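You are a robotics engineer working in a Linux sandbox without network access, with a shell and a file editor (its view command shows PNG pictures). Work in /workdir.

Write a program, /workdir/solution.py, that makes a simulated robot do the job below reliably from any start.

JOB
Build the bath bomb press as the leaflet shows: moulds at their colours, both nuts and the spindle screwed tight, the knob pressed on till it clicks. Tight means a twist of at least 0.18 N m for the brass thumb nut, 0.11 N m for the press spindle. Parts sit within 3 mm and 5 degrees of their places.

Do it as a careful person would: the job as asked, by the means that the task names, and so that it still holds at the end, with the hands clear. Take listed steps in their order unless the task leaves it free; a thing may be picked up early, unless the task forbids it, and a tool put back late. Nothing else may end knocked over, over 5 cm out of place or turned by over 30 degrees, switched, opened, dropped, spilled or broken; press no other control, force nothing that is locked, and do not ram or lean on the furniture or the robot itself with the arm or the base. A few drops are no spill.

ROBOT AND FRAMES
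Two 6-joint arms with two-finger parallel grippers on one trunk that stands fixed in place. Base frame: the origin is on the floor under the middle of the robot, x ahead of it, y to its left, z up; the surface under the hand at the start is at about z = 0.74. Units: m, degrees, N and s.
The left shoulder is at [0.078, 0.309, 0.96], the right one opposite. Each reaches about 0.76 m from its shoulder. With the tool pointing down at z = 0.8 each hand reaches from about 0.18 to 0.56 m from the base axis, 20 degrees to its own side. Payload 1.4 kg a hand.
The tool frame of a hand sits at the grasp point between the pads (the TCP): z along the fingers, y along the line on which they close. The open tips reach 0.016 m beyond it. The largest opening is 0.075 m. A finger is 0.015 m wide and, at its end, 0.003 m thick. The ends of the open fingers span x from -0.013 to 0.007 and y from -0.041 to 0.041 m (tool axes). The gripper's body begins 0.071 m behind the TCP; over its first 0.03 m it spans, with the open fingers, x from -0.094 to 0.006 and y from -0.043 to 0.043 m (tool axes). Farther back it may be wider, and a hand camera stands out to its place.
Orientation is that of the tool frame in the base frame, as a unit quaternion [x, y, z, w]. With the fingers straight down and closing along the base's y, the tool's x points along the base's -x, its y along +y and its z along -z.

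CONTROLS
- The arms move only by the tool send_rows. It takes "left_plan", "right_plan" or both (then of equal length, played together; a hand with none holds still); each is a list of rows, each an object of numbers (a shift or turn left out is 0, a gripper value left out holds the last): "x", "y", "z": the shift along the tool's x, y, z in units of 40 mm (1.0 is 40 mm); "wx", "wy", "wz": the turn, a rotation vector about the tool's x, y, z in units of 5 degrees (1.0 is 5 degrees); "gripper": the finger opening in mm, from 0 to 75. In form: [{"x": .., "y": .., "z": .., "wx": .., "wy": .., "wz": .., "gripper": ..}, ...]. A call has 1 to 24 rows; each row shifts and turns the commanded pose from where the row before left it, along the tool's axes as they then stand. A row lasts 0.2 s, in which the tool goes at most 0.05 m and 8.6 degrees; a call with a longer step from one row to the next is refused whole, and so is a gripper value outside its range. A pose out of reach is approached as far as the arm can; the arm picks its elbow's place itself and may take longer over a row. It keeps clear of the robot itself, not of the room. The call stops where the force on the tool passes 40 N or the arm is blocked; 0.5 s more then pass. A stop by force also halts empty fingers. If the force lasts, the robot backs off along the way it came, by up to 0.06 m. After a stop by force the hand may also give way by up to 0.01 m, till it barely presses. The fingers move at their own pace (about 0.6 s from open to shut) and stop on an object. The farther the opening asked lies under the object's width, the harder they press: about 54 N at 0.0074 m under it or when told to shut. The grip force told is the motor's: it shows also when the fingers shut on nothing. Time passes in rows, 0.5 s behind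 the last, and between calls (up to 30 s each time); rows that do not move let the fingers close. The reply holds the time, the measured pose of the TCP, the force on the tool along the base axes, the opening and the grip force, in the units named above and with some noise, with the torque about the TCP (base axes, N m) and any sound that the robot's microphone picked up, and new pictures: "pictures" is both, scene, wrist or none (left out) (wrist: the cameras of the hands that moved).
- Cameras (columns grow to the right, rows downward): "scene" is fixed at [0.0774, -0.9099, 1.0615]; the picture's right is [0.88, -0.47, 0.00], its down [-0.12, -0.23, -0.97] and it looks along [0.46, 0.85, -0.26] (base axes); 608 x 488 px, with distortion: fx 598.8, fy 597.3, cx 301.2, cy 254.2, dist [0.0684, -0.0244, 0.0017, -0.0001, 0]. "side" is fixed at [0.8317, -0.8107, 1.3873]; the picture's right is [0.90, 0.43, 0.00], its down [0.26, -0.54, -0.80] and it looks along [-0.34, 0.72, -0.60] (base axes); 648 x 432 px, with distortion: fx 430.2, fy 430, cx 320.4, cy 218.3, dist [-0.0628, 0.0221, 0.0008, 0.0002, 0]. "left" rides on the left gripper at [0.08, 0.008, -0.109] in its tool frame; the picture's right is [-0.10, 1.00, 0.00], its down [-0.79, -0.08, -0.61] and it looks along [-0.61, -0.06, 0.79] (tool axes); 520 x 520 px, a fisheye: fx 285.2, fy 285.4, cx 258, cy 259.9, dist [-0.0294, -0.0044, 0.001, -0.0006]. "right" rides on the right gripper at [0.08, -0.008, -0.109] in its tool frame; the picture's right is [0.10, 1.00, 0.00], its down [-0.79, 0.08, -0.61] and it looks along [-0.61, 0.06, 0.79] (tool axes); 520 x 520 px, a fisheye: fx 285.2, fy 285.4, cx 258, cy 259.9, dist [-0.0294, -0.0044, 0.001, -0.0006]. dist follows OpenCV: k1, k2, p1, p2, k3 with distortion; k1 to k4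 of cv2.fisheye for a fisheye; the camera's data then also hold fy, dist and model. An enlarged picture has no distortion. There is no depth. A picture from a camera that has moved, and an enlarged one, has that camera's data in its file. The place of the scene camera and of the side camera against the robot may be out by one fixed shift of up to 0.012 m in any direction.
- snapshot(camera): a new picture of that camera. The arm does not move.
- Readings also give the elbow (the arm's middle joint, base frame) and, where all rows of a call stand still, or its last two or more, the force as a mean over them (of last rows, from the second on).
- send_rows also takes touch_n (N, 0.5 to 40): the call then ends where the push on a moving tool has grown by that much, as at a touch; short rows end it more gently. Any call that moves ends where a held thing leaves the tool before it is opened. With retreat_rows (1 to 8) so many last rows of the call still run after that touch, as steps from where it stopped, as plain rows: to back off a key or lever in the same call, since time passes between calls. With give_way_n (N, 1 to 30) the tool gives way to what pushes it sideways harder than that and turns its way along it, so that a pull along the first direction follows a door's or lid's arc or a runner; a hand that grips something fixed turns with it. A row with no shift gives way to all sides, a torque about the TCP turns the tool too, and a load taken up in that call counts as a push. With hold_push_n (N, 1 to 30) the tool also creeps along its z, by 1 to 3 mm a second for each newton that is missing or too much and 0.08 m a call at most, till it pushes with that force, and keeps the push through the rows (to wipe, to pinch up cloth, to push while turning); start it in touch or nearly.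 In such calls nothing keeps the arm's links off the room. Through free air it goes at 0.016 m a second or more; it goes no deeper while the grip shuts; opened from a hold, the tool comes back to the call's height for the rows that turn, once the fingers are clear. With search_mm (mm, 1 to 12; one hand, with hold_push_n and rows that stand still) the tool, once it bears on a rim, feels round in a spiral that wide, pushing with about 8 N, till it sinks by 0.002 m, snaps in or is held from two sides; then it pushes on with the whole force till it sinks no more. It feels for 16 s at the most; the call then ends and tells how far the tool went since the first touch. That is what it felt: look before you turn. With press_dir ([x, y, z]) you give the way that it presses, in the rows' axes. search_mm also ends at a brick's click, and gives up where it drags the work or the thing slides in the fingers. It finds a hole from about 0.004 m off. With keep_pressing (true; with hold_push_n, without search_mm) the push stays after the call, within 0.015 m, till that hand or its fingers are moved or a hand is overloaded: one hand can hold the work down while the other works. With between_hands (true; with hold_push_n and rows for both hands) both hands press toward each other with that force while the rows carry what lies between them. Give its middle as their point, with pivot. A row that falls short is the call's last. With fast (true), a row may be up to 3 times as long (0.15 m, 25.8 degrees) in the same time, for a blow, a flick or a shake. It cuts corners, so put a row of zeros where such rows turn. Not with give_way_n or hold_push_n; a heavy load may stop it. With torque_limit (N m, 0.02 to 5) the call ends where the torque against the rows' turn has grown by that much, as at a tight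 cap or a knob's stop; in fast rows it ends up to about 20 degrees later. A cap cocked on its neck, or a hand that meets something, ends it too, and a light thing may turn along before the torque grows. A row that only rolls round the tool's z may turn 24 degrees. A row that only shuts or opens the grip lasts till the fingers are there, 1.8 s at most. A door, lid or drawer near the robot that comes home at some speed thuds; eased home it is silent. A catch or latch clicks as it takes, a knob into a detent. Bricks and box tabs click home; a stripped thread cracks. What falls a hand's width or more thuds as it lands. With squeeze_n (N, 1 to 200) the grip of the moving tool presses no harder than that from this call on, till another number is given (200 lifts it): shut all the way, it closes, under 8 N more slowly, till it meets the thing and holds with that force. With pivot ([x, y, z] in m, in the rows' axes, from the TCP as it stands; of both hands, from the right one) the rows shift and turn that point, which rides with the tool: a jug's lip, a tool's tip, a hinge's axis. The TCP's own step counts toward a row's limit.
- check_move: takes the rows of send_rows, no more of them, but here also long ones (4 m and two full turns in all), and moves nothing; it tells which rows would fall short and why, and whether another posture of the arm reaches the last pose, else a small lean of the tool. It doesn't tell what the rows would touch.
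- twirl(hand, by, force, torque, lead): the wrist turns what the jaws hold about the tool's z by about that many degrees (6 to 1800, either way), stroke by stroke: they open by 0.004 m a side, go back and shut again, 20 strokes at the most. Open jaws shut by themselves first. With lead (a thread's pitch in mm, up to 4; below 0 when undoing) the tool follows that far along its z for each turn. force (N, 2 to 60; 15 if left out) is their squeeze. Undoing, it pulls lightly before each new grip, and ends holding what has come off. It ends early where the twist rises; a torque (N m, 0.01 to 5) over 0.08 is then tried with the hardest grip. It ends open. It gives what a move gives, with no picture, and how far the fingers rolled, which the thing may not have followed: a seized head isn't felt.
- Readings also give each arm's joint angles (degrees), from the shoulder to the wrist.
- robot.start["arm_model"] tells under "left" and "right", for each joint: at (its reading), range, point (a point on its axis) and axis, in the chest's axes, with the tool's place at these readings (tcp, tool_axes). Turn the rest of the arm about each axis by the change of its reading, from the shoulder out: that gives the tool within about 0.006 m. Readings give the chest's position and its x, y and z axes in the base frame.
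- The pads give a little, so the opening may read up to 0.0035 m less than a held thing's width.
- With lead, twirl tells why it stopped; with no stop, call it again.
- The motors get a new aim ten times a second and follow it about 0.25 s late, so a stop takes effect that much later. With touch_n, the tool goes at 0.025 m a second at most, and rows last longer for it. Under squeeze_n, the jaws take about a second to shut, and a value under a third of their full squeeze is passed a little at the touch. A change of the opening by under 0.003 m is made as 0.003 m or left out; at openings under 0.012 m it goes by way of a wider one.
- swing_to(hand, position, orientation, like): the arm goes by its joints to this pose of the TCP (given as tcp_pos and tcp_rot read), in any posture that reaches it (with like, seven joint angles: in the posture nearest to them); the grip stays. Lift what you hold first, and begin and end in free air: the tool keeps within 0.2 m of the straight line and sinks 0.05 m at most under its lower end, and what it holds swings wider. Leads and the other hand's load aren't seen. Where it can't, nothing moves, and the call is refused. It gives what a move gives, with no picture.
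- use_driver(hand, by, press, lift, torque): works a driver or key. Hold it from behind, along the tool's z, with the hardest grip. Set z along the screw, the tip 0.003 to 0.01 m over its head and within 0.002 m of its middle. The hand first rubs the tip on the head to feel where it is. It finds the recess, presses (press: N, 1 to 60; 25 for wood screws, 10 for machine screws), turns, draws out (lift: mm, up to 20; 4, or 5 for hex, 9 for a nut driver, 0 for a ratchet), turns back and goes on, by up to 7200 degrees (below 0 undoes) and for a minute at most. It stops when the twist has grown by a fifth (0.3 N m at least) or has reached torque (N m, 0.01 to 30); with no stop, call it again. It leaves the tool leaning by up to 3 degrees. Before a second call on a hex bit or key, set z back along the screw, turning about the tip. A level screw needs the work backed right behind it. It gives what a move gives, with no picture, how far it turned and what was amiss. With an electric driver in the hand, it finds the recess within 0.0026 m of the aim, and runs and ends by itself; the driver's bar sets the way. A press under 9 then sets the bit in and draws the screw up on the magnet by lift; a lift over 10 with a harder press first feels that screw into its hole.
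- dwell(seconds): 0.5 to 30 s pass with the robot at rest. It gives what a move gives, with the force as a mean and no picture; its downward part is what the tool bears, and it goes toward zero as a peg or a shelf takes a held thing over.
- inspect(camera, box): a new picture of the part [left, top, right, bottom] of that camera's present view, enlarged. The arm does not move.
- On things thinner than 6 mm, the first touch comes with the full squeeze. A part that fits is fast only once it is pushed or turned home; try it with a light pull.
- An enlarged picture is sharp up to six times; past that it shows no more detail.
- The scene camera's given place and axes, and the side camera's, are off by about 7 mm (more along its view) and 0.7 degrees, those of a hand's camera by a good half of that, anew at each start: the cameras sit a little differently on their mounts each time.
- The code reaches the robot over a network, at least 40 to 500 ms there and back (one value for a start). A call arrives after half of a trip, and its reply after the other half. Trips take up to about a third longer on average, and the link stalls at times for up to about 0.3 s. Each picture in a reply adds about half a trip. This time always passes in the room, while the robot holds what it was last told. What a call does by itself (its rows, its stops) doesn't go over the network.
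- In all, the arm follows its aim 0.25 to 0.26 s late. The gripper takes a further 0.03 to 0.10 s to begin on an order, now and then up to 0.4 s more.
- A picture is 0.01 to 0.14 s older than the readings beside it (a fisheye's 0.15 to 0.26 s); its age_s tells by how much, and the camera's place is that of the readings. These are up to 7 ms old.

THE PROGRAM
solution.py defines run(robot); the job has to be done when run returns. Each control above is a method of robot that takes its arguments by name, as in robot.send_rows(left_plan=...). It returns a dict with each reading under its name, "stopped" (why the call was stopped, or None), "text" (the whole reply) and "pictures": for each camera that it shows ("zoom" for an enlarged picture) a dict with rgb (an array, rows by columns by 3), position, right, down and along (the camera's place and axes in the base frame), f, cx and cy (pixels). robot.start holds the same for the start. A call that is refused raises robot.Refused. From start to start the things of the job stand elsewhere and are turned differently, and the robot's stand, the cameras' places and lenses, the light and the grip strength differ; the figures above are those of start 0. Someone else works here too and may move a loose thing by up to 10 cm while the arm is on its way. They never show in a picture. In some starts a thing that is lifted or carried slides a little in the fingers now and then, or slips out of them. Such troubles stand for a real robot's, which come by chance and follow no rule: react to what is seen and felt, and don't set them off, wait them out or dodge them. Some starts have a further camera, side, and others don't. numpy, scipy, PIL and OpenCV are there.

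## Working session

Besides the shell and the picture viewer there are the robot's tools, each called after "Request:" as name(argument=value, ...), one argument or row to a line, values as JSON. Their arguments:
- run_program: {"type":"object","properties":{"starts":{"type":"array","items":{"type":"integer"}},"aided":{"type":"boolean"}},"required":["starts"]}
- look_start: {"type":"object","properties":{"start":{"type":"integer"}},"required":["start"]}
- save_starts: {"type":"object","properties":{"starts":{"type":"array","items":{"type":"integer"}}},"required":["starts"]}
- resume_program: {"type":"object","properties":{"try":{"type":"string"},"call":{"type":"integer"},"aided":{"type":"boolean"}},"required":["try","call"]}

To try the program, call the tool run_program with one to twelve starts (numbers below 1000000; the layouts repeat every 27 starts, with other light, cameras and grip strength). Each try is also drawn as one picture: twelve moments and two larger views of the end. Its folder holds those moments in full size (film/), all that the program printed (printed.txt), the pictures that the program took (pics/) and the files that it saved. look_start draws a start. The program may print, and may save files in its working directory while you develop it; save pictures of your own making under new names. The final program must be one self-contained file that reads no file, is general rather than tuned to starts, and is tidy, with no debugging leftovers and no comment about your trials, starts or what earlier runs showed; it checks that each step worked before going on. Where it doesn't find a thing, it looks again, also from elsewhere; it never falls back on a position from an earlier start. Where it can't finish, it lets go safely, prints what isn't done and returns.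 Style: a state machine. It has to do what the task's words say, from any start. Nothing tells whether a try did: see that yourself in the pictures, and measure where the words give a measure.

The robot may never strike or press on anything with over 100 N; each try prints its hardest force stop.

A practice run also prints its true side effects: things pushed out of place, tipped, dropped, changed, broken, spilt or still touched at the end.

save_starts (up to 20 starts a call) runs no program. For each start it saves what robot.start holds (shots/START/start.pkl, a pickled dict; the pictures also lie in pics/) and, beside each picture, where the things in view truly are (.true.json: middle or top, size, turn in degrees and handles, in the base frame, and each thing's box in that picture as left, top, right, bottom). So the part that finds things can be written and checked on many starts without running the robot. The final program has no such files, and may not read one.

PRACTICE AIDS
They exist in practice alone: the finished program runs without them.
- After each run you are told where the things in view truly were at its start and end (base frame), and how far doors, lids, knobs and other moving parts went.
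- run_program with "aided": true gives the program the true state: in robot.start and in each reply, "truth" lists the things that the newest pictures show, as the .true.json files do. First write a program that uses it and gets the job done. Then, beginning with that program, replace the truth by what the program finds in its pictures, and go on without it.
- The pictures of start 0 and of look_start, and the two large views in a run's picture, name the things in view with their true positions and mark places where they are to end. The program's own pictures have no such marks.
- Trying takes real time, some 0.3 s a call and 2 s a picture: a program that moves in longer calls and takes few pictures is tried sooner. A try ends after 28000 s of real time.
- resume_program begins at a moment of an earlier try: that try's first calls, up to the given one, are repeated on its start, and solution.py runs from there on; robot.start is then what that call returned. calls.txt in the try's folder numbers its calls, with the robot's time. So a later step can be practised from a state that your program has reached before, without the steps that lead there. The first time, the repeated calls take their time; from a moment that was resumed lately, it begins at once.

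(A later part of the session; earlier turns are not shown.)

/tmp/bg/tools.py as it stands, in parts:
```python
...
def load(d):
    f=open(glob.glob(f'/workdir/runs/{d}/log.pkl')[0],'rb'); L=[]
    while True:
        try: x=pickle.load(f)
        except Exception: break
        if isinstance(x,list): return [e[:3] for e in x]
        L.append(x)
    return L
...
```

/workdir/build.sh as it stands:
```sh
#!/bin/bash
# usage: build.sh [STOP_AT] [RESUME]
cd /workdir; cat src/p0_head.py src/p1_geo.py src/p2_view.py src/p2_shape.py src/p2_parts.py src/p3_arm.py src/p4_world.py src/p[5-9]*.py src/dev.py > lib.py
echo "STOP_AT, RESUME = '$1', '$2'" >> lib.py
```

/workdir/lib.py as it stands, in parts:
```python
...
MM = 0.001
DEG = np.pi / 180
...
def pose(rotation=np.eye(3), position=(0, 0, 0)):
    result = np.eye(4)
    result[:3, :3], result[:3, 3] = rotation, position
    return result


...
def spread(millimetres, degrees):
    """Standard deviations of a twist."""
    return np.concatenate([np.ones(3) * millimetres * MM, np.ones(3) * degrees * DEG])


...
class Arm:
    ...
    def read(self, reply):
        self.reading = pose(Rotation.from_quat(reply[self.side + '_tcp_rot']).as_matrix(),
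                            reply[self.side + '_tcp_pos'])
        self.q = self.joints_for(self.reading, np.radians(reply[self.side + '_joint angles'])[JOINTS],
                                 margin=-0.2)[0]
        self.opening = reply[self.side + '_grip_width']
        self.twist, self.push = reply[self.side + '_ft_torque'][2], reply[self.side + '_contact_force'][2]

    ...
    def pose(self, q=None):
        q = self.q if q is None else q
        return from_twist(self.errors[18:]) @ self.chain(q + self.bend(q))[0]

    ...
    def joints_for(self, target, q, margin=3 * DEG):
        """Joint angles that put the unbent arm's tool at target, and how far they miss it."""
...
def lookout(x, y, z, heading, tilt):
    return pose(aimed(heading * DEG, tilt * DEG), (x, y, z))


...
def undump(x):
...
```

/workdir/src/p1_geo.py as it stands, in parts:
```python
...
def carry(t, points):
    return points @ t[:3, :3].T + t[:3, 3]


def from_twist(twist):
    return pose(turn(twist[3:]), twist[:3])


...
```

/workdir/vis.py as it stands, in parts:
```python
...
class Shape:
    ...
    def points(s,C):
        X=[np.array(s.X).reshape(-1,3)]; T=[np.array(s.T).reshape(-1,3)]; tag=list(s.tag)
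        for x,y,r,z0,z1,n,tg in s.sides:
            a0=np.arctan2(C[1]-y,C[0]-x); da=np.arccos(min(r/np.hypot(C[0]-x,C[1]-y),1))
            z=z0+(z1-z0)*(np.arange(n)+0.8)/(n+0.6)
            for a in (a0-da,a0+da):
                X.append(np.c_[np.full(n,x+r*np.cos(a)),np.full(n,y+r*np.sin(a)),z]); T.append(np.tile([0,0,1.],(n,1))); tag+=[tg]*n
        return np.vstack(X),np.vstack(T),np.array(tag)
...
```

```bash
cd /workdir; cat src/p2_parts.py src/dev.py; cat t47.py
```

```text
# ---------------------------------------------------------------- the kit

TABLE = 0.740
POCKETS = {'teal': -78, 'yellow': 0, 'pink': 78}
POST = 137.0
SPINDLE_STAND = np.array([39.6, -65, 4])


def base_shape():
    shape = Shape(0.35, deck=0)
    shape.box(-53.3, 42.7, -160, 160, -16.6, 0)
    for colour, y in POCKETS.items():
        shape.ring(28.3, 0, y=y)
        shape.rectangle(-50.3, -34.3, y - 22, y + 22, 0)
        shape.paint(colour, grid((-46.3, -38.3), (y - 15, y - 5, y + 5, y + 15), [0]))
    for y in (-POST, POST):
        shape.tube(5.9, 0, 97.4, y=y)
        shape.tube(3.9, 97.4, 120, y=y)
        shape.ring(5.9, 97.4, y=y)
        shape.ring(3.4, 120, y=y)
    return shape


def lower_shape(colour):
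    shape = Shape(0.04, round=True)
    shape.tube(27, 0, 5, outlined=False)
    shape.tube(21.9, 5, 30)
    shape.rings((27, 0), (27, 5), (21.9, 30))
    shape.band(colour, (16, 30), (23.9, 5), (22, 18), (20, 0))
    return shape


def upper_shape(colour):
    shape = Shape(0.05, round=True, deck=35.3)
    shape.tube(21.9, 0, 25.8)
    shape.tube(27, 25.8, 35.3)
    shape.rings((21.9, 0), (27, 25.8), (27, 35.3))
    shape.band(colour, (23, 35.3), (22.9, 10), (16, 0))
    return shape


def pipe_shape(colour, radius, bore, height):
    shape = Shape(0.03, round=True, reversible=True)
    shape.tube(radius, 0, height, bore=bore)
    shape.rings((radius, 0), (radius, height), (bore, height), (bore, -0.1))
    shape.band(colour, ((radius + bore) / 2, height), (radius + 0.1, 0.4 * height), (radius + 0.1, 0.8 * height))
    return shape


def nut_shape():
    shape = Shape(0.06, round=True)
    shape.tube(9, 0, 5.3, outlined=False)
    shape.tube(14.5, 5.3, 14)
    shape.tube(14.2, 14, 15, outlined=False)
    shape.rings((14.5, 5.3), (14.2, 15), (4.2, 15), (9, 0), (4.2, 0))
    shape.band('brass', (10, 15), (14.6, 10), (11.7, 5.3))
    return shape


def slab_shape(colour, half, height, holes):
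    shape = Shape(0.36, reversible=True, deck=height, slide=20, sure=0.65)
    shape.span = POST * MM
    shape.box(-half, half, -155, 155, 0, height, outlined=False)
    for z, side in itertools.product((0, height), (1, -1)):
        shape.line((side * half, -155, z), (side * half, 155, z), spacing=12)
        shape.line((-half, side * 155, z), (half, side * 155, z), spacing=4)
    for x, y in itertools.product((-half, half), (-155, 155)):
        shape.line((x, y, 0), (x, y, height), spacing=4)
    along = (-149, -110, -70, -25, 25, 70, 110, 149)
    for z, (y, radius) in itertools.product((0, height), holes):
        shape.ring(radius, z, y=y)
    shape.paint(colour, grid((-0.6 * half, 0.6 * half), along, (0, height)))
    shape.paint(colour, grid((-half, half), along, [height / 2]))
    return shape


def spindle_shape():
    shape = Shape(0.1, round=True)
    shape.tube(4.6, 0, 23)
    shape.tube(5.6, 23, 35, outlined=False)
    shape.tube(14, 35, 51)
    shape.tube(4, 51, 61)
    shape.rings((4.6, 0), (14, 35), (14, 51), (4, 61))
    shape.band('mirror', (14.1, 43))
    shape.band('steel', (9, 51))
    return shape


def knob_shape():
    shape = Shape(0.03, round=True, smooth=True)
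    shape.tube(12, 0, 10.5)
    shape.tube(23.4, 10.5, 24, outlined=False)
    angles = np.linspace(0, 2 * np.pi, 37)
    lobes = 25.75 + 1.85 * np.cos(6 * angles)
    for z, way in (23, 1), (11.5, -1):
        shape.line(*np.column_stack([lobes * np.cos(angles), way * lobes * np.sin(angles), np.full(37, z)]))
    shape.line(*circle(12, 0)[np.arange(12, -1, -1) % 12])
    shape.band('black', (17, 24), (19, 10.5), (23.9, 17))
    shape.cloud = np.vstack([shape.cloud, circle(27.2, 10.5, count=18) * MM, circle(27.2, 24, count=18) * MM])
    return shape


def tray_shape(colour, x, y, **traits):
    shape = Shape(**traits)
    shape.box(-x, x, -y, y, 0, 3.5, outlined=False)
    for side in (1, -1):
        shape.box(side * x, side * (x - 2.7), -y, y, 0, 10, outlined=False)
        shape.box(-x, x, side * y, side * (y - 2.7), 0, 10, outlined=False)
        for inset, z in (0, 0.3), (0, 10), (2.7, 10):
            shape.line((side * (x - inset), 14 - y, z), (side * (x - inset), y - 14, z), spacing=14)
            shape.line((14 - x, side * (y - inset), z), (x - 14, side * (y - inset), z), spacing=14 * x / y)
    shape.paint(colour, grid(np.linspace(10 - x, x - 10, 4), np.linspace(10 - y, y - 10, 6), [4]))
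    return shape


def cream_tray_shape():
    shape = tray_shape('cream', 85.5, 110.3)
    shape.box(21.6, 57.6, -83, -47, 4, 43.5)
    shape.ring(6.5, 43.5, 39.6, -65)
    for y in (10, 70):
        shape.tube(4, 4, 19.4, 39, y)
        shape.ring(4, 19.4, 39, y)
    return shape


def blue_tray_shape():
    shape = tray_shape('blue', 59.5, 172.7, deck=15, slide=30)
    for y in (-90, 90):
        shape.box(-55.5, 55.5, y - 4, y + 4, 4, 15.5, outlined=False)
        shape.rectangle(-55.5, 55.5, y - 4, y + 4, 16)
    return shape


@lru_cache(200)
def hand_shape(opening, with_camera=True):
    shape = Shape()
    for side in (1, -1):
        def finger(*corners):
            return (np.array(corners) + (0, opening / MM / 2, 0)) * (1, side, 1)
        shape.line(*finger((7.06, 2.62, 14.82), (7.07, 7.39, -12.33), (7.2, 20.79, -44.88)), spacing=3)
        shape.line(*finger((6.02, 0.02, 15.44), (-6.44, -0.42, 13.21), (-53.08, 1.99, -40.99)), spacing=6)
        waist = [(7, 0, -12), (7, 7.4, -12), (-29, 0, -12), (-29, 7.4, -12)]
        shape.hull(finger(*grid([7], (0, 3), [15.5]), *grid([-7], (0, 3), [13.2]), *waist))
        shape.hull(finger(*grid((7, -60), (0, 21), [-45]), *grid((7, -80), (0, 26), [-60]), *waist))
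    shape.box(-94, 7, -63, 63, -71, -58, outlined=False)
    shape.box(-94, 7, -46, 46, -105, -71, outlined=False)
    shape.tube(36, -240, -105, x=-44, outlined=False)
    if with_camera:
        shape.box(69, 107, -23, 23, -139, -100, outlined=False)
        shape.box(-15, 69, -14, 14, -127, -113, outlined=False)
    return shape


def berth_shape():
    """The room round a hand that the robot keeps the other one out of."""
    shape = Shape()
    shape.box(-57, 35, -73, 73, -30, 43, outlined=False)
    shape.box(-122, 35, -91, 91, -133, -30, outlined=False)
    shape.box(-15, 135, -51, 51, -167, -72, outlined=False)
    shape.tube(64, -240, -133, x=-44, outlined=False)
    return shape


BERTH = berth_shape()
SHAPES = {'black tray': tray_shape('black', 129.5, 129.5), 'cream tray': cream_tray_shape(),
          'blue tray': blue_tray_shape(), 'base': base_shape(),
          **{colour + ' lower mould': lower_shape(colour) for colour in POCKETS},
          **{colour + ' upper mould': upper_shape(colour) for colour in POCKETS},
          'sleeve': pipe_shape('white', 27.4, 23.9, 52), 'tube': pipe_shape('black', 10.5, 6.6, 63),
          'plate': slab_shape('steel', 22, 10, [(-POST, 6.7), (POST, 6.7)]),
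          'bar': slab_shape('red', 15, 14, [(-POST, 4.6), (0, 6.3), (POST, 4.6)]),
          'nut': nut_shape(), 'spindle': spindle_shape(), 'knob': knob_shape()}


@lru_cache
def stances(name):
    """The ways a part may rest with its centre over the origin, upright first, each with its two feet along x."""
    shape, found = SHAPES[name], []
    out = norm(shape.cloud[:, :2]) if shape.round else shape.cloud[:, 0]
    hull = ConvexHull(np.column_stack([np.append(out, -out), np.tile(shape.cloud[:, 2], 2)]).round(5))
    for (across, up, height), ends in zip(hull.equations, hull.points[hull.simplices]):
        rest = pose(turn(np.arctan2(across, -up) * Y), (0, 0, -height))
        rest[:2, 3] -= carry(rest, shape.centre)[:2]
        feet = np.sort(carry(rest, np.insert(ends, 1, 0, axis=1))[:, 0])
        mirrored = across < -0.01 or shape.reversible and up > 0.99
        if feet[1] - feet[0] > 7.9 * MM and max(feet[0], -feet[1]) < 0.8 * MM and not mirrored:
            found.append((rest, feet))
    return sorted(found, key=lambda stance: -stance[0][2, 2])


def resting_poses(name, upset):
    """The poses over the origin in which to look for a thing: as it is laid out, or any way at all."""
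    shape = SHAPES[name]
    spins = [yawed(angle * DEG) for angle in ((0, 20, 40) if shape.smooth else (0,))]
    if not upset and shape.round:
        return [shift((4 if name == 'spindle' else 2) * MM * Z) @ spin for spin in spins]
    if not upset:
        rests = [pose()]
        if shape.mass:
            (flat, _), (edge, _) = stances(name)[:2]
            rests = [shift(lift * MM * Z) @ rest for lift, rest in ((15, flat), (2, flat), (2, edge))]
        return [yawed(yaw * DEG) @ rest for rest in rests for yaw in range(-8, 9, 4)]
    yaws = np.arange(0, 180 if shape.reversible else 360, 12 if shape.round else 4) * DEG
    return [shift(2 * MM * Z) @ yawed(yaw) @ rest @ spin for rest, _ in stances(name) for spin in spins
            for yaw in ((0,) if shape.round and abs(rest[2, 2]) > 0.99 else yaws)]


import pickle, os, time, sys, traceback
np.set_printoptions(precision=2, suppress=True, linewidth=200)
class Rec:
    def __init__(s, robot):
        s.r = robot; s.start = robot.start; s.Refused = robot.Refused; s.f = open('log.pkl', 'wb'); s.put(('start', {}, robot.start)); s.n = 0; s.clock = 0
    def put(s, x): pickle.dump(x, s.f); s.f.flush()
    def __getattr__(s, n):
        def f(**k):
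            j = s.__dict__.get('job'); key = j and j.arm.side + '_plan'
            if j and j.arm.held and s.state in ('bring', 'set_down') and len(k.get(key, ())) > 7:
                w = next((w for w in DROP if w in j.step.name and DROP[w]), None)
                if w:
                    share = DROP[w].pop(0)
                    if share is not None:
                        rows = [dict(r) for r in k[key][:max(3, int(share * len(k[key])))]]; rows[-2]['gripper'] = 75; note('DROP', share)
                        r = s.r.send_rows(**{key: rows}); s.put((n, {key: rows}, r)); s.n += 1
                        r = s.r.send_rows(**{key: [{'gripper': 0}]}); r = dict(r, stopped='the held thing left the tool'); s.put((n, {}, r)); s.n += 1; return r
            r = getattr(s.r, n)(**k); s.put((n, k, r)); s.n += 1; s.clock = r.get('clock', s.clock); return r
        return f
REC = None
def note(*a):
    with open('notes.txt', 'a') if REC else open(os.dup(1), 'w') as f: print('%4d %4.0f' % (REC.n, REC.clock) if REC else '', *a, file=f)
def shown(rig, v):
    W = rig.world; sc = 1.5
    note('    look', v.arm.side[0], ' '.join('%s:%.2f' % (t.name[:1] + t.name[-11:-8] if ' m' in t.name else t.name[:5], t.fit.merit()) for t in W.things if t.fit and (t.fit.merit() < 0.5 and t.fit.count > 40 and 'tray' not in t.name or t in rig.watched or t is v.arm.held)))
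    if not REC: return
    im = cv2.resize(v.rgb, None, fx=sc, fy=sc, interpolation=cv2.INTER_CUBIC); im = (255 * np.clip(im / np.percentile(im, 99), 0, 1) ** 0.8).astype('uint8'); cam = v.arm.camera.pose()
    for t in W.things:
        T = inverse(cam) @ t.pose(); e = visible(v, t.shape, T, v.screens + W.screens(cam, t))[0]
        for u in v.project(carry(T, e[:, :3])): cv2.circle(im, tuple(int(x) for x in ((u + 0.5) * sc - 0.5) * 16), 12, (0, 255, 0) if t.seen() else (255, 0, 0), -1, cv2.LINE_AA, 4)
    os.makedirs('ov', exist_ok=True); cv2.imwrite('ov/%04d.jpg' % REC.n, im[..., ::-1])
class Un(pickle.Unpickler):
    def find_class(s, m, n): return globals()[n] if n in globals() and not m.startswith(('numpy', 'scipy')) else super().find_class(m, n)
class Pk(pickle.Pickler):
    def reducer_override(s, o):
        if isinstance(o, type) and globals().get(o.__name__) is o and not o.__module__.startswith(('numpy', 'scipy')): return eval, (repr(o.__name__),)
        return NotImplemented
def dump(x):
    seen_ = {}
    def go(o):
        if id(o) in seen_: return seen_[id(o)]
        if isinstance(o, Shape): return ('@shape', next((k for k in SHAPES if SHAPES[k] is o), None))
        if isinstance(o, (list, tuple, set)): return type(o)(go(e) for e in o)
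        if isinstance(o, dict): return ['@dict'] + [(go(k), go(v)) for k, v in o.items()]
        if globals().get(type(o).__name__) is type(o) and hasattr(o, '__dict__'):
            d = seen_[id(o)] = {'@': type(o).__name__}
            d.update({k: go(v) for k, v in o.__dict__.items() if k != 'robot'}); return d
        return o
    return go(x)
def undump(x):
    seen_ = {}
    def go(o):
        if isinstance(o, tuple) and len(o) == 2 and isinstance(o[0], str) and o[0] == '@shape': return SHAPES.get(o[1])
        if isinstance(o, list) and o and isinstance(o[0], str) and o[0] == '@dict': return {go(k): go(v) for k, v in o[1:]}
        if isinstance(o, (list, tuple)): return type(o)(go(e) for e in o)
        if isinstance(o, dict):
            if id(o) not in seen_:
                r = seen_[id(o)] = object.__new__(globals()[o['@']]); r.__dict__.update({k: go(v) for k, v in o.items() if k != '@'})
            return seen_[id(o)]
        return o
    return go(x)
def checkpoint(job, state):
    note('==', state.__name__, job.step.name if job.step else '', job.arm.side if job.arm else '')
    if REC:
        os.makedirs('st', exist_ok=True); os.path.exists('st/%04d.pkl' % REC.n) or pickle.dump((state.__name__, dump(job)), open('st/%04d.pkl' % REC.n, 'wb'))
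def restore(path):
    name, d = pickle.load(open(path, 'rb')); job = undump(d); return job, getattr(job, name)
def run(robot):
    global REC
    REC = Rec(robot)
    if RESUME:
        job, state = restore(RESUME); job.robot = REC; [setattr(a.hand,'shape',hand_shape(a.opening)) for a in job.arms]; REC.n = int(RESUME[-8:-4])
    else:
        job = Job(REC); state = job.survey
    REC.job = job; t0 = time.time(); said = []
    try:
        while state:
            checkpoint(job, state); REC.state = state.__name__
            try:
                state = state()
            except Trouble as trouble:
                note('TROUBLE', trouble); said.append('%d %s: %s' % (REC.n, job.step.name, str(trouble)[-45:])); state = job.recover
    except Exception:
        note(traceback.format_exc()); print(traceback.format_exc()[-300:])
    print('%.0f s real, %.0f s;' % (time.time() - t0, REC.clock), '; '.join(said[:12]))
DROP = {}
SKIP = ()
def skipped(step): return any(s in step.name for s in SKIP)
# calibrate arms against the truth from the survey pictures
from rp import *
import sys
out={}
for d in sys.argv[1:]:
    L=load(d)[:19]; W=World(L[0][2]); lib.note=lambda *a:None
    J,_=at(d.replace('_start',':'),18,L=L); W=J.world
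    T=truth_poses(int(d.split('start')[1])); A=[];B=[]
    for k,p in T:
        if k in('base','plate','bar'): continue
        c=[t for t in W.things if t.name==k]
        if not c: continue
        t=min(c,key=lambda t:norm(t.pose()[:3,3]-p[:3,3]))
        if t.pose()[2,2]>0.99 and norm(t.pose()[:3,3]-p[:3,3])<0.035: A.append(t.pose()[:3,3]); B.append(p[:3,3])
    A,B=np.array(A),np.array(B); a,b=A.mean(0),B.mean(0); R=Rotation.align_vectors(B-b,A-a)[0].as_matrix(); G=pose(R,b-R@a)
    print(d,len(A),'G',(b-a)/MM,to_twist(G)[3:]/DEG,'rms',norm(carry(G,A)-B).mean()/MM)
    for arm in W.arms:
        arm.errors[12:18]=0; arm.errors[18:]=to_twist(G@from_twist(arm.errors[18:])); arm.read(L[0][2])
        e=arm.pose()-arm.reading
        print('   ',arm.side[0],'off',arm.errors[:6]/DEG,'start q',arm.q/DEG,'err',e[:3,3]/MM)
        arm.camera=arm.hand=None; out[d,arm.side]=dump(arm)
pickle.dump(out,open('/tmp/arms.pkl','wb'))
```

```bash
cd /workdir; ./build.sh; cat rp.py; cat > t48.py <<'E'
from rp import *
A={k:undump(v) for k,v in pickle.load(open('/tmp/arms.pkl','rb')).items()}
print(list(A))
for side,sg in (('left',1),('right',-1)):
    arms=[a for k,a in A.items() if k[1]==side and '73' not in k[0]]
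    res=[]
    for x,y,z,h,t in itertools.product(np.arange(0.2,0.56,0.05),np.arange(-0.1,0.5,0.075),(0.78,0.84,0.9,0.96,1.0),(-30,0,30),(-15,0,15)):
        T=lookout(x,sg*y,z,h,t); E=[]
        for a in arms:
            q,m=a.joints_for(T,a.rest)
            if m>1e-4: break
            E.append((a.pose(q)-T)[:3,3])
        else:
            E=np.array(E); res.append((np.sqrt((E**2).sum(1).mean())/MM, np.sqrt(E.var(0).sum())/MM, x,y,z,h,t,E.mean(0)/MM,E.std(0)/MM))
    for r in sorted(res,key=lambda r:r[1])[:8]: print(side,np.round(r[:7],2),r[7],r[8])
    print('median',np.median([r[1] for r in res]))
E
./py t48.py
```

```text
import lib
from lib import *
from tools import *
class End(Exception): pass
class Replay:
    class Refused(Exception): pass
    def __init__(s,L,n,end): s.L=L; s.n=n; s.end=end; s.start=L[0][2]
    def __getattr__(s,name):
        def f(**k):
            if s.n>=s.end: raise End
            s.n+=1; m,kk,r=s.L[s.n]
            if m!=name or k.get('camera')!=kk.get('camera'): raise End('diverged at %d: %s %s'%(s.n,name,m))
            return r
        return f
def at(run,n,end=10**6,L=None):
    run=run.replace(':','_start'); L=L or load(run)
    if n==0: J=Job(Replay(L,0,end)); return J,J.survey
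    f=max(f for f in glob.glob('runs/%s/st/*.pkl'%run) if int(f[-8:-4])<=n); J,state=restore(f); J.robot=Replay(L,int(f[-8:-4]),end)
    for a in J.arms: a.hand.shape=hand_shape(a.opening)
    return J,state
def go(J,state,until=None):
    try:
        while state and not(until and until(J,state)):
            try: state=state()
            except Trouble as e: lib.note('TROUBLE',e); state=J.recover
    except End as e:
        if e.args: print(e)
    return state
def looks(run,a,b,pick=lambda J,v:True):
    """re-absorbs each logged picture from the checkpoints; yields job, view"""
    run=run.replace(':','_start'); L=load(run); got=[]; keep=lib.shown,lib.note; lib.note=lambda *a:None
    cps=sorted(int(f[-8:-4]) for f in glob.glob('runs/%s/st/*.pkl'%run))
    for c,d in zip(cps,cps[1:]):
        if a<=c<b and c:
            J,state=at(run,c,d,L)
            def sh(rig,v):
                v.eye=v.arm.camera.pose(); v.n=J.robot.n; v.things=[(t.name,t.pose(),t.fit,t is v.arm.held) for t in J.world.things]; v.charts={}; v.side=v.arm.side; got.append(v)
            lib.shown=sh; go(J,state)
    lib.shown,lib.note=keep; return got
[('020_start27', 'left'), ('020_start27', 'right'), ('020_start29', 'left'), ('020_start29', 'right'), ('020_start36', 'left'), ('020_start36', 'right'), ('020_start51', 'left'), ('020_start51', 'right'), ('022_start28', 'left'), ('022_start28', 'right'), ('023_start55', 'left'), ('023_start55', 'right'), ('023_start56', 'left'), ('023_start56', 'right'), ('023_start68', 'left'), ('023_start68', 'right'), ('023_start73', 'left'), ('023_start73', 'right'), ('026_start41', 'left'), ('026_start41', 'right')]
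left [2.39 1.1  0.5  0.28 0.9  0.   0.  ] [ 0.89 -0.46  1.87] [0.46 0.81 0.59]
left [2.78 1.2  0.45 0.28 0.9  0.   0.  ] [ 0.73 -0.53  2.34] [0.55 0.88 0.61]
left [2.93 1.25 0.45 0.28 0.96 0.   0.  ] [ 0.93 -0.83  2.34] [0.68 0.85 0.62]
left [  2.7    1.26   0.5    0.35   0.9  -30.     0.  ] [ 0.96 -0.54  2.12] [0.57 0.95 0.6 ]
left [  2.65   1.32   0.5    0.35   0.84 -30.     0.  ] [ 0.74 -0.34  2.15] [0.74 0.92 0.6 ]
left [  2.54   1.33   0.5    0.28   0.9  -30.     0.  ] [ 0.97 -0.61  1.83] [0.49 1.11 0.56]
left [2.41 1.34 0.5  0.28 0.84 0.   0.  ] [ 0.64 -0.17  1.89] [0.83 0.87 0.59]
left [  3.1    1.35   0.45   0.35   0.9  -30.     0.  ] [ 0.84 -0.62  2.59] [0.66 0.91 0.75]
median 5.276680066455263
right [ 3.28  1.56  0.5   0.35  0.9  30.    0.  ] [0.32 2.02 2.03] [0.98 0.78 0.94]
right [ 3.45  1.63  0.5   0.35  0.84 30.    0.  ] [-0.63  2.09  2.12] [1.09 0.78 0.93]
right [ 3.21  1.65  0.55  0.35  0.78 30.    0.  ] [0.27 2.04 1.84] [0.95 1.05 0.84]
right [ 3.86  1.72  0.5   0.35  0.78 30.    0.  ] [-1.09  2.12  2.5 ] [1.18 0.86 0.92]
right [  3.04   1.8    0.45   0.28   0.96 -30.     0.  ] [0.53 0.76 2.26] [1.64 0.19 0.72]
right [ 3.99  1.82  0.45  0.35  0.84 30.    0.  ] [-1.2   2.15  2.56] [1.2  0.88 1.06]
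right [3.28 1.83 0.45 0.28 0.96 0.   0.  ] [0.55 0.05 2.66] [1.37 0.95 0.77]
right [  2.98   1.84   0.5    0.28   0.9  -30.     0.  ] [0.49 0.85 2.14] [1.56 0.59 0.76]
median 7.076219665407416
```

```bash
cd /workdir; cat > t48.py <<'E'
from rp import *
A={k:undump(v) for k,v in pickle.load(open('/tmp/arms.pkl','rb')).items()}
for side,sg in (('left',1),('right',-1)):
    arms=[a for k,a in A.items() if k[1]==side and '73' not in k[0]]
    print([ (a.points[0]/MM).round() for a in arms])
    res=[]
    for x,y,z,h,t in itertools.product(np.arange(0.42,0.56,0.02),np.arange(0.27,0.35,0.02),(0.82,0.86,0.9,0.94,0.98),(-15,0,15),(-8,0,8)):
        E=[]
        for a in arms:
            T=lookout(x,sg*y,z,h,t)
            q,m=a.joints_for(T,a.rest)
            if m>1e-4: break
            E.append((a.pose(q)-T)[:3,3])
        else:
            E=np.array(E); res.append((np.sqrt((E**2).sum(1).mean())/MM, np.sqrt(E.var(0).sum())/MM, x,y,z,h,t,E.mean(0)/MM,E.std(0)/MM,q/DEG,E/MM))
    res.sort(key=lambda r:r[1])
    for r in res[:8]: print(side,np.round(r[:7],2),r[7],r[8],r[9])
    print(res[0][10].T)
E
./py t48.py
```

```text
[array([ 60., 300., 919.]), array([ 60., 300., 919.]), array([ 60., 300., 919.]), array([ 60., 300., 919.]), array([ 60., 300., 919.]), array([ 60., 300., 919.]), array([ 60., 300., 919.]), array([ 60., 300., 919.]), array([ 60., 300., 919.])]
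left [  2.56   0.93   0.48   0.31   0.9  -15.     0.  ] [ 0.84 -0.53  2.17] [0.41 0.62 0.56] [  0.19  46.09  58.29  75.61  90.   -14.82]
left [  2.44   0.95   0.5    0.31   0.9  -15.     0.  ] [ 0.94 -0.5   1.98] [0.36 0.64 0.6 ] [  0.18  53.11  45.67  81.22  90.   -14.82]
left [  2.73   0.97   0.46   0.31   0.9  -15.     0.  ] [ 0.8  -0.56  2.36] [0.47 0.6  0.6 ] [  0.19  40.38  68.1   71.52  90.   -14.81]
left [2.51 0.99 0.48 0.29 0.9  0.   0.  ] [ 0.78 -0.48  2.12] [0.49 0.66 0.55] [ 1.25 46.59 57.42 75.99 90.    1.25]
left [  2.52   1.01   0.48   0.29   0.9  -15.     0.  ] [ 0.83 -0.54  2.09] [0.39 0.75 0.55] [  2.66  46.24  58.03  75.73  90.   -12.34]
left [  2.41   1.01   0.5    0.29   0.9  -15.     0.  ] [ 0.94 -0.52  1.9 ] [0.35 0.75 0.59] [  2.55  53.31  45.31  81.38  90.   -12.45]
left [2.4  1.01 0.5  0.29 0.9  0.   0.  ] [ 0.89 -0.45  1.94] [0.46 0.67 0.61] [ 1.2  53.78 44.44 81.78 90.    1.19]
left [2.59 1.02 0.48 0.31 0.9  0.   0.  ] [ 0.78 -0.46  2.2 ] [0.49 0.7  0.57] [-1.22 46.59 57.41 75.99 90.   -1.22]
[[ 1.06  0.41  0.22  1.    0.21  1.16  1.35  1.02  1.1 ]
 [-0.57  0.25 -1.21 -1.33 -0.72 -1.23 -0.33  0.39 -0.  ]
 [ 1.45  2.22  2.92  1.44  2.31  1.43  2.84  2.52  2.39]]
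[array([  60., -300.,  919.]), array([  60., -300.,  919.]), array([  60., -300.,  919.]), array([  60., -300.,  919.]), array([  60., -300.,  919.]), array([  60., -300.,  919.]), array([  60., -300.,  919.]), array([  60., -300.,  919.]), array([  60., -300.,  919.])]
right [ 3.29  1.41  0.5   0.33  0.9  15.    0.  ] [0.51 1.69 2.39] [1.06 0.53 0.77] [ -2.23  53.25  45.42  81.33  90.   -17.23]
right [ 3.25  1.45  0.52  0.33  0.86 15.    0.  ] [0.42 1.71 2.31] [1.04 0.68 0.76] [ -2.14  60.97  40.02  79.01  90.   -17.14]
right [ 3.05  1.48  0.5   0.31  0.9  15.    0.  ] [0.46 1.02 2.43] [1.11 0.62 0.75] [  0.15  53.1   45.7   81.2   90.   -14.85]
right [ 3.07  1.48  0.46  0.31  0.94 15.    0.  ] [0.23 0.95 2.51] [1.2  0.27 0.81] [  0.16  40.34  59.08  80.58  90.   -14.84]
right [ 3.31  1.48  0.48  0.33  0.9  15.    0.  ] [-0.03  1.71  2.41] [1.14 0.51 0.79] [ -2.32  46.21  58.1   75.69  90.   -17.32]
right [ 3.31  1.5   0.5   0.33  0.86 15.    0.  ] [-0.22  1.72  2.39] [1.14 0.59 0.77] [ -2.23  53.13  54.75  72.12  90.   -17.23]
right [ 3.04  1.51  0.48  0.31  0.9  15.    0.  ] [-0.09  0.98  2.45] [1.2  0.49 0.78] [  0.16  46.09  58.3   75.61  90.   -14.84]
right [3.31 1.51 0.5  0.31 0.9  0.   0.  ] [0.61 1.39 2.53] [1.19 0.49 0.79] [-1.2  53.77 44.47 81.76 90.   -1.2 ]
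[[ 1.78  0.56  0.81  1.69 -0.1   1.04  1.21 -1.03 -1.34]
 [ 1.56  1.79  0.56  1.4   1.94  2.51  1.79  1.41  2.28]
 [ 2.51  1.86  1.51  2.64  3.13  3.27  1.76  3.51  1.3 ]]
```

```bash
cd /workdir; cat > t49.py <<'E'
from rp import *
A={k:undump(v) for k,v in pickle.load(open('/tmp/arms.pkl','rb')).items()}
for k,a in A.items():
    print(k[0][4:],k[1][0],a.errors[:6]/DEG,a.errors[6:12]/DEG,(carry(from_twist(a.errors[18:]),a.points[0])-a.points[0])/MM,a.errors[21:]/DEG)
print(a.limits.T/DEG, a.rest/DEG, a.points)
E
./py t49.py; cat t45.py t46.py; cat src/p1_geo.py
```

```text
start27 l [ 0.24 -0.01 -0.79 -3.88 -0.92 -1.89] [0.   0.05 0.09 0.3  1.85 0.  ] [-16.32  -1.24   6.5 ] [-0.05 -0.01  0.51]
start27 r [-0.12 -0.15  0.11 -0.08  1.16 -0.01] [0.   0.04 0.2  0.38 0.98 0.  ] [5.79 0.62 4.17] [ 0.19 -0.57  0.65]
start29 l [ 0.01  0.34 -0.39 -2.95 -0.97  1.26] [0.   0.05 0.15 0.47 2.12 0.  ] [-9.3   0.59  7.65] [ 0.38 -0.53  0.45]
start29 r [-0.2  -0.3   0.15  0.5   0.59  1.95] [0.   0.03 0.22 0.39 0.91 0.  ] [ 7.67 -1.7   1.97] [-0.11 -0.57  0.66]
start36 l [ 0.09 -0.3  -0.37  1.14  1.54 -0.67] [0.   0.04 0.14 0.4  1.7  0.  ] [ 6.3  -2.89 -0.88] [ 0.21 -0.65 -0.37]
start36 r [-0.05 -0.39  0.07 -1.94 -1.    1.15] [0.   0.04 0.19 0.37 1.18 0.  ] [-3.29 -2.5   3.52] [ 0.18 -0.47 -0.04]
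start51 l [-0.14  0.1  -0.21 -4.02  0.82  0.54] [0.   0.06 0.16 0.42 1.81 0.  ] [-12.4   -2.44   7.5 ] [ 0.13 -0.55 -0.25]
start51 r [-0.17 -0.64  0.21  1.8  -0.25  1.22] [0.   0.03 0.19 0.3  1.12 0.  ] [13.73  0.34  3.47] [-0.03  0.05  0.03]
start28 l [-0.1  -0.54 -0.18  1.93 -0.9   0.65] [0.   0.05 0.16 0.33 1.69 0.  ] [11.16  0.12 -0.99] [ 0.36 -0.55  0.2 ]
start28 r [-0.08 -0.12  0.27  2.9   1.88  0.7 ] [0.   0.04 0.21 0.31 0.87 0.  ] [17.39  4.44  3.22] [ 0.03 -0.5   0.31]
start55 l [-0.24 -0.48 -0.74  3.05 -1.09  0.72] [0.   0.02 0.1  0.31 1.77 0.  ] [12.85  0.38 -8.95] [ 0.42 -0.77  0.05]
start55 r [-0.02 -0.22  0.23  2.91  1.9   0.77] [0.   0.03 0.2  0.33 0.94 0.  ] [18.3   3.26  4.95] [ 0.38 -0.16  0.47]
start56 l [ 0.05  0.2  -0.58 -2.13 -1.05  1.32] [0.   0.05 0.14 0.44 1.78 0.  ] [-6.19  0.73  4.42] [ 0.34 -0.75  0.44]
start56 r [-0.07 -0.05  0.11  0.5   0.39  1.46] [0.   0.04 0.19 0.31 1.05 0.  ] [ 8.05 -0.6   6.65] [-0.04 -0.2   0.36]
start68 l [ 0.02  0.36 -0.28  0.78  0.26 -2.79] [0.   0.05 0.16 0.4  1.83 0.  ] [ 6.8  -0.97  6.45] [ 0.12 -0.51 -0.19]
start68 r [-0.24 -1.06  0.44  8.99 -2.52 -2.18] [0.   0.02 0.24 0.38 1.31 0.  ] [41.16 -0.53 -2.92] [-0.58  0.46 -0.52]
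start73 l [ 0.64 -0.92 -1.39  4.95  2.47  1.62] [0.   0.01 0.05 0.17 1.5  0.  ] [ 18.81   1.26 -37.76] [-2.31 -3.01 -1.8 ]
start73 r [ 0.32 -0.17  0.08 -2.67  0.91  0.51] [0.   0.04 0.19 0.3  1.29 0.  ] [-9.21  4.79 -1.41] [ 0.9  -1.49  0.22]
start41 l [ 0.15  0.37 -0.42  1.09  0.   -2.79] [0.   0.05 0.15 0.43 1.99 0.  ] [ 7.36 -1.26  4.2 ] [ 0.24 -0.7   0.03]
start41 r [-0.14 -0.63  0.41  8.87 -2.06 -1.51] [0.   0.03 0.25 0.4  1.23 0.  ] [40.63 -3.82 -6.37] [-0.08 -0.25  0.08]
[[-148.  -88.    2.  -88.    2. -118.]
 [ 173.  118.  175.   88.  178.  118.]] [18.69 16.51 88.55 74.2  89.57 18.77] [[ 0.06 -0.3   0.92]
 [ 0.08 -0.29  0.96]
 [ 0.15 -0.27  1.21]
 [ 0.39 -0.19  1.21]
 [ 0.43 -0.18  1.13]
 [ 0.39 -0.19  1.1 ]]
from rp import *
import sys; name=sys.argv[1]; side='right'; L=load(name.replace(':','_start')); lib.shown=lambda *a:None; lib.note=lambda *a:None
J0,_=at(name,18,L=L); W0=J0.world
stat=[(t.name,t.pose()) for t in W0.things if t.name in('plate','bar','nut','base','tube')]
last=L[0][2]; lib.SIGHT=0.5
for s in SHAPES.values(): s.sure=0.5
for i,(n,k,r) in enumerate(L):
    if 'left_tcp_pos' in r: last=r
    if n=='snapshot' and i>18:
        W=undump(dump(W0)); W.things=[]; arm=W.arms[1]
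        for a in W.arms: a.read(last); a.held=None; a.hand.shape=hand_shape(a.opening,False); a.errors[12:18]=0; a.seen_from=a.q
        W.cov*=0; W.doubt(arm,np.r_[np.zeros(12),np.array([1,1.5,1.5,3,1.5,1])*DEG,spread(3,0.1)])
        for k_,p in stat: W.add(k_,p,np.diag(spread(0.3,0.05)**2))
        v=View(r['pictures'][side]); v.arm=arm; before=arm.pose(); v.screens=[(inverse(arm.camera.local),arm.hand.shape)]
        best=(-9,None)
        for t in W.things:
            if t.name not in('nut','tube'):
                placed,slope=W.relation(t,arm.camera)
                f=fit_shape(v,t.shape,placed,slope@W.cov@slope.T,v.screens+W.screens(arm.camera.pose(),t))
                if f and f.count>40 and f.merit(0.3)>best[0]: best=f.merit(0.3),t
        if best[1] is None: print(i,'none'); continue
        for t in [best[1]]+[t for t in W.things if t is not best[1]]: W.match(v,t)
        d=to_twist(arm.pose()@inverse(before)); d[:3]=(arm.pose()-before)[:3,3]
        print(i,last['clock'],arm.q.round(3)/DEG//1,'tcp',d[:3]/MM,'rot',d[3:]/DEG,'dq',arm.errors[12:18]/DEG,*['%s%.2f'%(t.name[:2],t.fit.merit()) for t in W.things if t.fit],flush=True)
from rp import *
import sys; L=load(sys.argv[1]); W=World(L[0][2]); a=W.arms[1]; cmd=a.reading.copy()
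for i,(n,k,r) in enumerate(L):
    if n=='send_rows' and 'right_plan' in k:
        path=[]
        for row in k['right_plan']:
            cmd=cmd@from_twist(np.array([row.get(c,0) for c in('x','y','z','wx','wy','wz')])*spread(40,5)); path.append(a.joints_for(cmd,path[-1] if path else a.q)[0])
        a.read(r)
        if len(k['right_plan'])>1:
            print(i,len(path),'cmd',cmd[:3,3]/MM,path[-1]/DEG,'read-cmd',(a.reading-cmd)[:3,3]/MM,(a.q-path[-1])/DEG,r['clock'],[x for x in r if x not in L[24][2]], r['stopped'])


# ---------------------------------------------------------------- poses

def norm(v):
    return np.sqrt(np.square(v).sum(-1))


def unit(v):
    return v / np.maximum(norm(v), 1e-12)[..., None]


def skew(v):
    return np.array([[0, -v[2], v[1]], [v[2], 0, -v[0]], [-v[1], v[0], 0]])


def turn(vector):
    angle, k = norm(vector) + 1e-12, skew(vector)
    return np.eye(3) + np.sin(angle) / angle * k + (1 - np.cos(angle)) / angle ** 2 * k @ k


def pose(rotation=np.eye(3), position=(0, 0, 0)):
    result = np.eye(4)
    result[:3, :3], result[:3, 3] = rotation, position
    return result


def shift(vector):
    return pose(position=vector)


def yawed(angle):
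    return pose(turn(angle * Z))


def inverse(t):
    return pose(t[:3, :3].T, -t[:3, :3].T @ t[:3, 3])


def carry(t, points):
    return points @ t[:3, :3].T + t[:3, 3]


def from_twist(twist):
    return pose(turn(twist[3:]), twist[:3])


def to_twist(t):
    return np.concatenate([t[:3, 3], Rotation.from_matrix(t[:3, :3]).as_rotvec()])


def adjoint(t):
    result = np.zeros((6, 6))
    result[:3, :3] = result[3:, 3:] = t[:3, :3]
    result[:3, 3:] = skew(t[:3, 3]) @ t[:3, :3]
    return result


def spread(millimetres, degrees):
    """Standard deviations of a twist."""
    return np.concatenate([np.ones(3) * millimetres * MM, np.ones(3) * degrees * DEG])


def wrap(angle, period=2 * np.pi):
    return (angle + period / 2) % period - period / 2


def bearing(vector):
    return np.arctan2(vector[1], vector[0])


def aimed(heading, tilt=0.0, lean=0.0):
    """Tool axes, fingers down: the camera looks along heading, tilt swings the tips that way."""
    return turn(heading * Z) @ turn(lean * X) @ turn(-tilt * Y) @ np.diag([-1.0, 1.0, -1.0])
```

```bash
cd /workdir; cat > t50.py <<'E'
from rp import *
import sys
A={k:undump(v) for k,v in pickle.load(open('/tmp/arms.pkl','rb')).items()}
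a=A['026_start41','right']; L=load(sys.argv[1]); a.read(L[0][2]); cmd=a.reading.copy()
T=lookout(0.48,-0.305,0.91,0,0); q=a.joints_for(T,a.rest)[0]
a.errors[18:]=0; a.errors[18:21]=-(a.pose(q)-T)[:3,3]+(0.0007,0,0.002); print(a.errors[18:21]/MM)
for i,(n,k,r) in enumerate(L):
    if n=='send_rows' and 'right_plan' in k:
        path=[]
        for row in k['right_plan']:
            cmd=cmd@from_twist(np.array([row.get(c,0) for c in('x','y','z','wx','wy','wz')])*spread(40,5)); path.append(a.joints_for(cmd,path[-1] if path else a.q)[0])
        a.read(r)
        if r['stopped']: cmd=a.reading.copy()
        if len(k['right_plan'])>1:
            tr=lambda q:a.joints_for(a.pose(q),q,margin=-20*DEG)
            print(i,len(path),'cmd',(path[-1]/DEG).round(),'true cmd',(tr(path[-1])[0]/DEG).round(),round(tr(path[-1])[1]/MM),'read-cmd',((a.q-path[-1])/DEG).round(1),'true',(tr(a.q)[0]/DEG).round(),r['right_contact_force'], (r['stopped'] or '')[:20])
E
./py t50.py 026_start41
```

```text
[43.53 -4.4  -4.76]
1 11 cmd [25. 24. 80. 60. 94. 15.] true cmd [22. 33. 69. 72. 92. 10.] 0 read-cmd [-0.2 -0.2  0.1  0.1 -0.4  0.1] true [22. 33. 69. 72. 91. 10.] [-0.9, 0.0, 0.1] 
4 12 cmd [ 17.  23.  82.  62.  88. -41.] true cmd [ 14.  33.  70.  74.  86. -45.] 0 read-cmd [ 0.  -0.1 -0.1 -0.1  0.1  0.2] true [ 14.  32.  70.  74.  86. -45.] [0.0, 0.1, 1.1] 
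7 13 cmd [-4. 25. 79. 50. 91. -2.] true cmd [-4. 36. 66. 64. 89. -4.] 0 read-cmd [ 0.1 -0.3  0.5 -0.4 -0.1 -0.3] true [-4. 36. 66. 63. 89. -4.] [-1.7, 0.4, -0.3] 
10 15 cmd [-27.  32.  70.  55.  88. -15.] true cmd [-25.  43.  53.  70.  86. -15.] 0 read-cmd [ 0.3 -0.2  0.1  0.1  0.  -0. ] true [-25.  43.  53.  70.  86. -15.] [0.0, -1.1, 0.6] 
13 11 cmd [-20.  39.  61.  60.  98.  31.] true cmd [-19.  54.  36.  80.  97.  30.] 0 read-cmd [-0.1 -0.1 -0.1  0.1 -0.1 -0. ] true [-19.  54.  36.  80.  96.  30.] [-0.9, 0.3, -0.9] 
16 12 cmd [-19.  41.  59.  46.  84. -16.] true cmd [-18.  57.  33.  67.  83. -17.] 0 read-cmd [-0.1 -0.2  0.4 -0.2 -0.1  0.3] true [-18.  56.  34.  66.  83. -16.] [-1.0, 0.0, -0.3] 
20 17 cmd [10. 10. 92. 61. 83. 70.] true cmd [ 8. 19. 83. 71. 81. 67.] 0 read-cmd [-0.2  0.2  0.2 -0.3 -0.2 -0.1] true [ 8. 19. 83. 71. 81. 67.] [1.2, -0.4, -0.1] 
23 5 cmd [10. 10. 92. 67. 83. 70.] true cmd [ 8. 19. 83. 77. 81. 67.] 0 read-cmd [-0.   0.1  0.1 -0.3 -0.2  0.1] true [ 8. 19. 83. 77. 81. 67.] [0.3, 0.8, 0.3] 
26 4 cmd [10. 10. 92. 71. 83. 70.] true cmd [ 8. 19. 83. 81. 81. 67.] 0 read-cmd [-0.   0.   0.2 -0.4 -0.1 -0.2] true [ 8. 19. 83. 81. 81. 66.] [-0.4, -0.9, -1.1] 
29 4 cmd [10. 10. 92. 74. 83. 70.] true cmd [ 8. 19. 83. 84. 81. 67.] 0 read-cmd [ 0.2 -0.2  0.3 -0.3 -0.2  0.1] true [ 8. 19. 83. 84. 81. 67.] [0.8, -0.7, 0.2] 
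32 4 cmd [10. 10. 92. 77. 83. 70.] true cmd [ 8. 19. 83. 87. 81. 67.] 0 read-cmd [ 0.1 -0.1  0.3 -0.4 -0.3  0. ] true [ 8. 19. 83. 87. 81. 67.] [-0.3, 0.6, -0.4] 
35 4 cmd [10. 10. 92. 80. 83. 70.] true cmd [ 8. 19. 83. 90. 82. 67.] 0 read-cmd [ 0.  -0.   0.1 -0.2 -0.1  0.2] true [ 8. 19. 83. 90. 81. 67.] [0.2, -1.3, 0.2] 
38 4 cmd [10. 10. 92. 83. 83. 70.] true cmd [ 8. 19. 83. 93. 82. 67.] 0 read-cmd [ 0.1 -0.1  0.1 -2.4 -0.   0.1] true [ 8. 19. 83. 91. 82. 67.] [0.1, -0.2, -1.2] 
41 4 cmd [10. 10. 92. 85. 83. 70.] true cmd [ 8. 19. 83. 95. 82. 67.] 0 read-cmd [ 0.2 -0.1  0.3 -4.9 -0.1  0.2] true [ 8. 19. 83. 91. 81. 67.] [-1.2, 0.0, -0.8] 
44 5 cmd [10. 10. 92. 79. 83. 70.] true cmd [ 8. 19. 83. 90. 82. 67.] 0 read-cmd [ 0.1  0.1  0.1 -0.1 -0.   0.2] true [ 8. 19. 83. 90. 82. 67.] [-0.2, 0.5, -0.3] 
47 5 cmd [10. 10. 92. 73. 83. 70.] true cmd [ 8. 19. 83. 84. 81. 67.] 0 read-cmd [-0.1  0.3 -0.1  0.1 -0.  -0. ] true [ 8. 19. 83. 84. 81. 67.] [-1.7, 0.1, -0.7] 
50 5 cmd [10. 10. 92. 66. 83. 70.] true cmd [ 8. 19. 83. 77. 81. 67.] 0 read-cmd [ 0.  -0.   0.1 -0.1 -0.   0. ] true [ 8. 19. 83. 77. 81. 67.] [0.4, -0.9, 0.3] 
53 5 cmd [10. 10. 92. 60. 83. 70.] true cmd [ 8. 19. 83. 71. 81. 67.] 0 read-cmd [ 0.   0.   0.   0.1 -0.1  0. ] true [ 8. 19. 83. 71. 81. 67.] [0.5, 0.1, 0.5] 
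56 11 cmd [ 10.  30.  65.  40.  83. 100.] true cmd [ 9. 43. 46. 57. 80. 97.] 0 read-cmd [-0.  -0.3  0.2 -0.1 -0.   0.1] true [ 9. 43. 47. 57. 80. 97.] [-0.4, -0.9, -0.5] 
58 8 cmd [ 15.  50.  50.  40.  83. 109.] true cmd [ 13.  69.  17.  65.  80. 106.] 21 read-cmd [-0.1 -0.4  1.  -0.5 -0.1 -0. ] true [ 13.  73.  10.  69.  80. 106.] [-3.7, -1.1, -1.4] 
61 3 cmd [ 15.  54.  44.  40.  83. 109.] true cmd [ 13.  84. -12.  77.  80. 106.] 18 read-cmd [-0.1 -0.6  1.4 -0.5 -0.1 -0.1] true [ 13.  82.  -9.  76.  80. 106.] [-5.3, -1.5, -2.0] 
64 3 cmd [ 15.  56.  40.  40.  83. 109.] true cmd [ 13.  59.  40.  48.  80. 106.] 22 read-cmd [ 0.  -0.4  1.1 -0.7 -0.  -0.1] true [ 13.  59.  41.  47.  80. 106.] [-5.2, -1.5, -0.9] 
67 3 cmd [ 15.  59.  36.  40.  83. 109.] true cmd [ 13.  61.  36.  48.  80. 106.] 26 read-cmd [ 0.  -0.1  2.6 -0.4  0.1  0. ] true [ 13.  61.  38.  48.  80. 106.] [-13.0, -3.3, -3.6] 
70 2 cmd [ 15.  60.  33.  40.  83. 109.] true cmd [ 13.  63.  33.  48.  80. 106.] 30 read-cmd [-0.1 -0.6  9.6 -0.7 -0.   0.1] true [ 13.  67.  33.  53.  80. 106.] [4.9, 0.7, 1.5] stopped in row 2 (ri
73 6 cmd [ 15.  62.  30.  40.  83. 109.] true cmd [ 13.  65.  30.  48.  80. 106.] 33 read-cmd [ 0.1 -0.6  8.3  0.5  0.4 -0.1] true [ 13.  64.  38.  49.  81. 106.] [-3.4, 0.1, -0.8] stopped in row 6 (ri
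76 6 cmd [ 15.  66.  26.  41.  83. 109.] true cmd [ 13.  69.  26.  50.  80. 107.] 38 read-cmd [ 0.1 -1.9 14.8 -2.4  0.2 -0.1] true [ 13.  67.  40.  47.  80. 107.] [-0.4, -0.1, 0.2] stopped in row 5 (ri
79 7 cmd [ 15.  58.  36.  40.  83. 109.] true cmd [ 13.  61.  36.  48.  80. 106.] 26 read-cmd [-0.2 -0.4  3.8  1.2 -0.  -0.1] true [ 13.  60.  40.  49.  80. 106.] [-11.8, -2.5, -4.5] 
82 4 cmd [ 15.  53.  44.  40.  83. 109.] true cmd [ 13.  83. -11.  76.  80. 106.] 17 read-cmd [-0.1  1.8 -1.8  2.2  0.   0. ] true [ 13.  86. -14.  78.  81. 107.] [1.4, -0.2, 1.3] 
85 5 cmd [ 15.  52.  38.  50.  83. 109.] true cmd [ 13.  55.  38.  58.  80. 106.] 22 read-cmd [-0.1 -0.1 -0.2  0.4 -0.  -0.2] true [ 13.  55.  38.  58.  80. 106.] [-4.0, -1.7, -0.4] 
88 6 cmd [ 15.  52.  38.  60.  83. 109.] true cmd [ 13.  55.  38.  68.  81. 106.] 22 read-cmd [-0.2 -0.7  0.5 -0.2 -0.2 -0.1] true [ 13.  54.  38.  68.  80. 106.] [-1.5, 0.5, -0.7] 
91 4 cmd [ 15.  52.  38.  64.  83. 109.] true cmd [ 13.  55.  38.  72.  81. 106.] 22 read-cmd [-0.2 -0.6  0.6 -0.1  0.   0.1] true [ 13.  54.  38.  72.  81. 106.] [3.1, -0.3, 0.9] 
94 4 cmd [ 15.  52.  38.  68.  83. 109.] true cmd [ 13.  55.  38.  76.  81. 106.] 22 read-cmd [-0.1 -0.5  0.3 -3.   0.   0. ] true [ 13.  54.  38.  73.  81. 106.] [-2.2, 0.4, -1.0] 
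97 4 cmd [ 15.  52.  38.  72.  83. 109.] true cmd [ 13.  55.  38.  80.  81. 106.] 22 read-cmd [-0.2 -0.4 -0.  -6.4 -0.  -0.1] true [ 13.  54.  38.  73.  81. 106.] [-4.7, -1.5, -2.2] 
100 4 cmd [ 15.  52.  38.  76.  83. 109.] true cmd [ 13.  55.  38.  84.  81. 106.] 22 read-cmd [ -0.2  -0.7   0.2 -10.2  -0.   -0.3] true [ 13.  54.  38.  74.  81. 106.] [-8.3, -1.5, -3.6] 
103 5 cmd [ 15.  52.  38.  68.  83. 109.] true cmd [ 13.  55.  38.  75.  81. 106.] 22 read-cmd [-0.1 -0.5 -0.1 -2.5  0.2  0.1] true [ 13.  54.  38.  73.  81. 106.] [-2.6, 0.0, -1.2] 
106 5 cmd [ 15.  52.  38.  60.  83. 109.] true cmd [ 13.  55.  38.  67.  81. 106.] 22 read-cmd [-0.  -0.1 -0.3  0.7  0.2 -0. ] true [ 13.  55.  37.  68.  81. 106.] [5.9, 2.0, 1.8] 
109 18 cmd [-23.   3. 101.  66.  92. -22.] true cmd [-21.  12.  93.  75.  90. -21.] 0 read-cmd [-0.3 -0.1 -1.9  1.4 -0.4 -0.1] true [-21.  12.  91.  77.  90. -21.] [1.4, -0.6, 1.3] 
```

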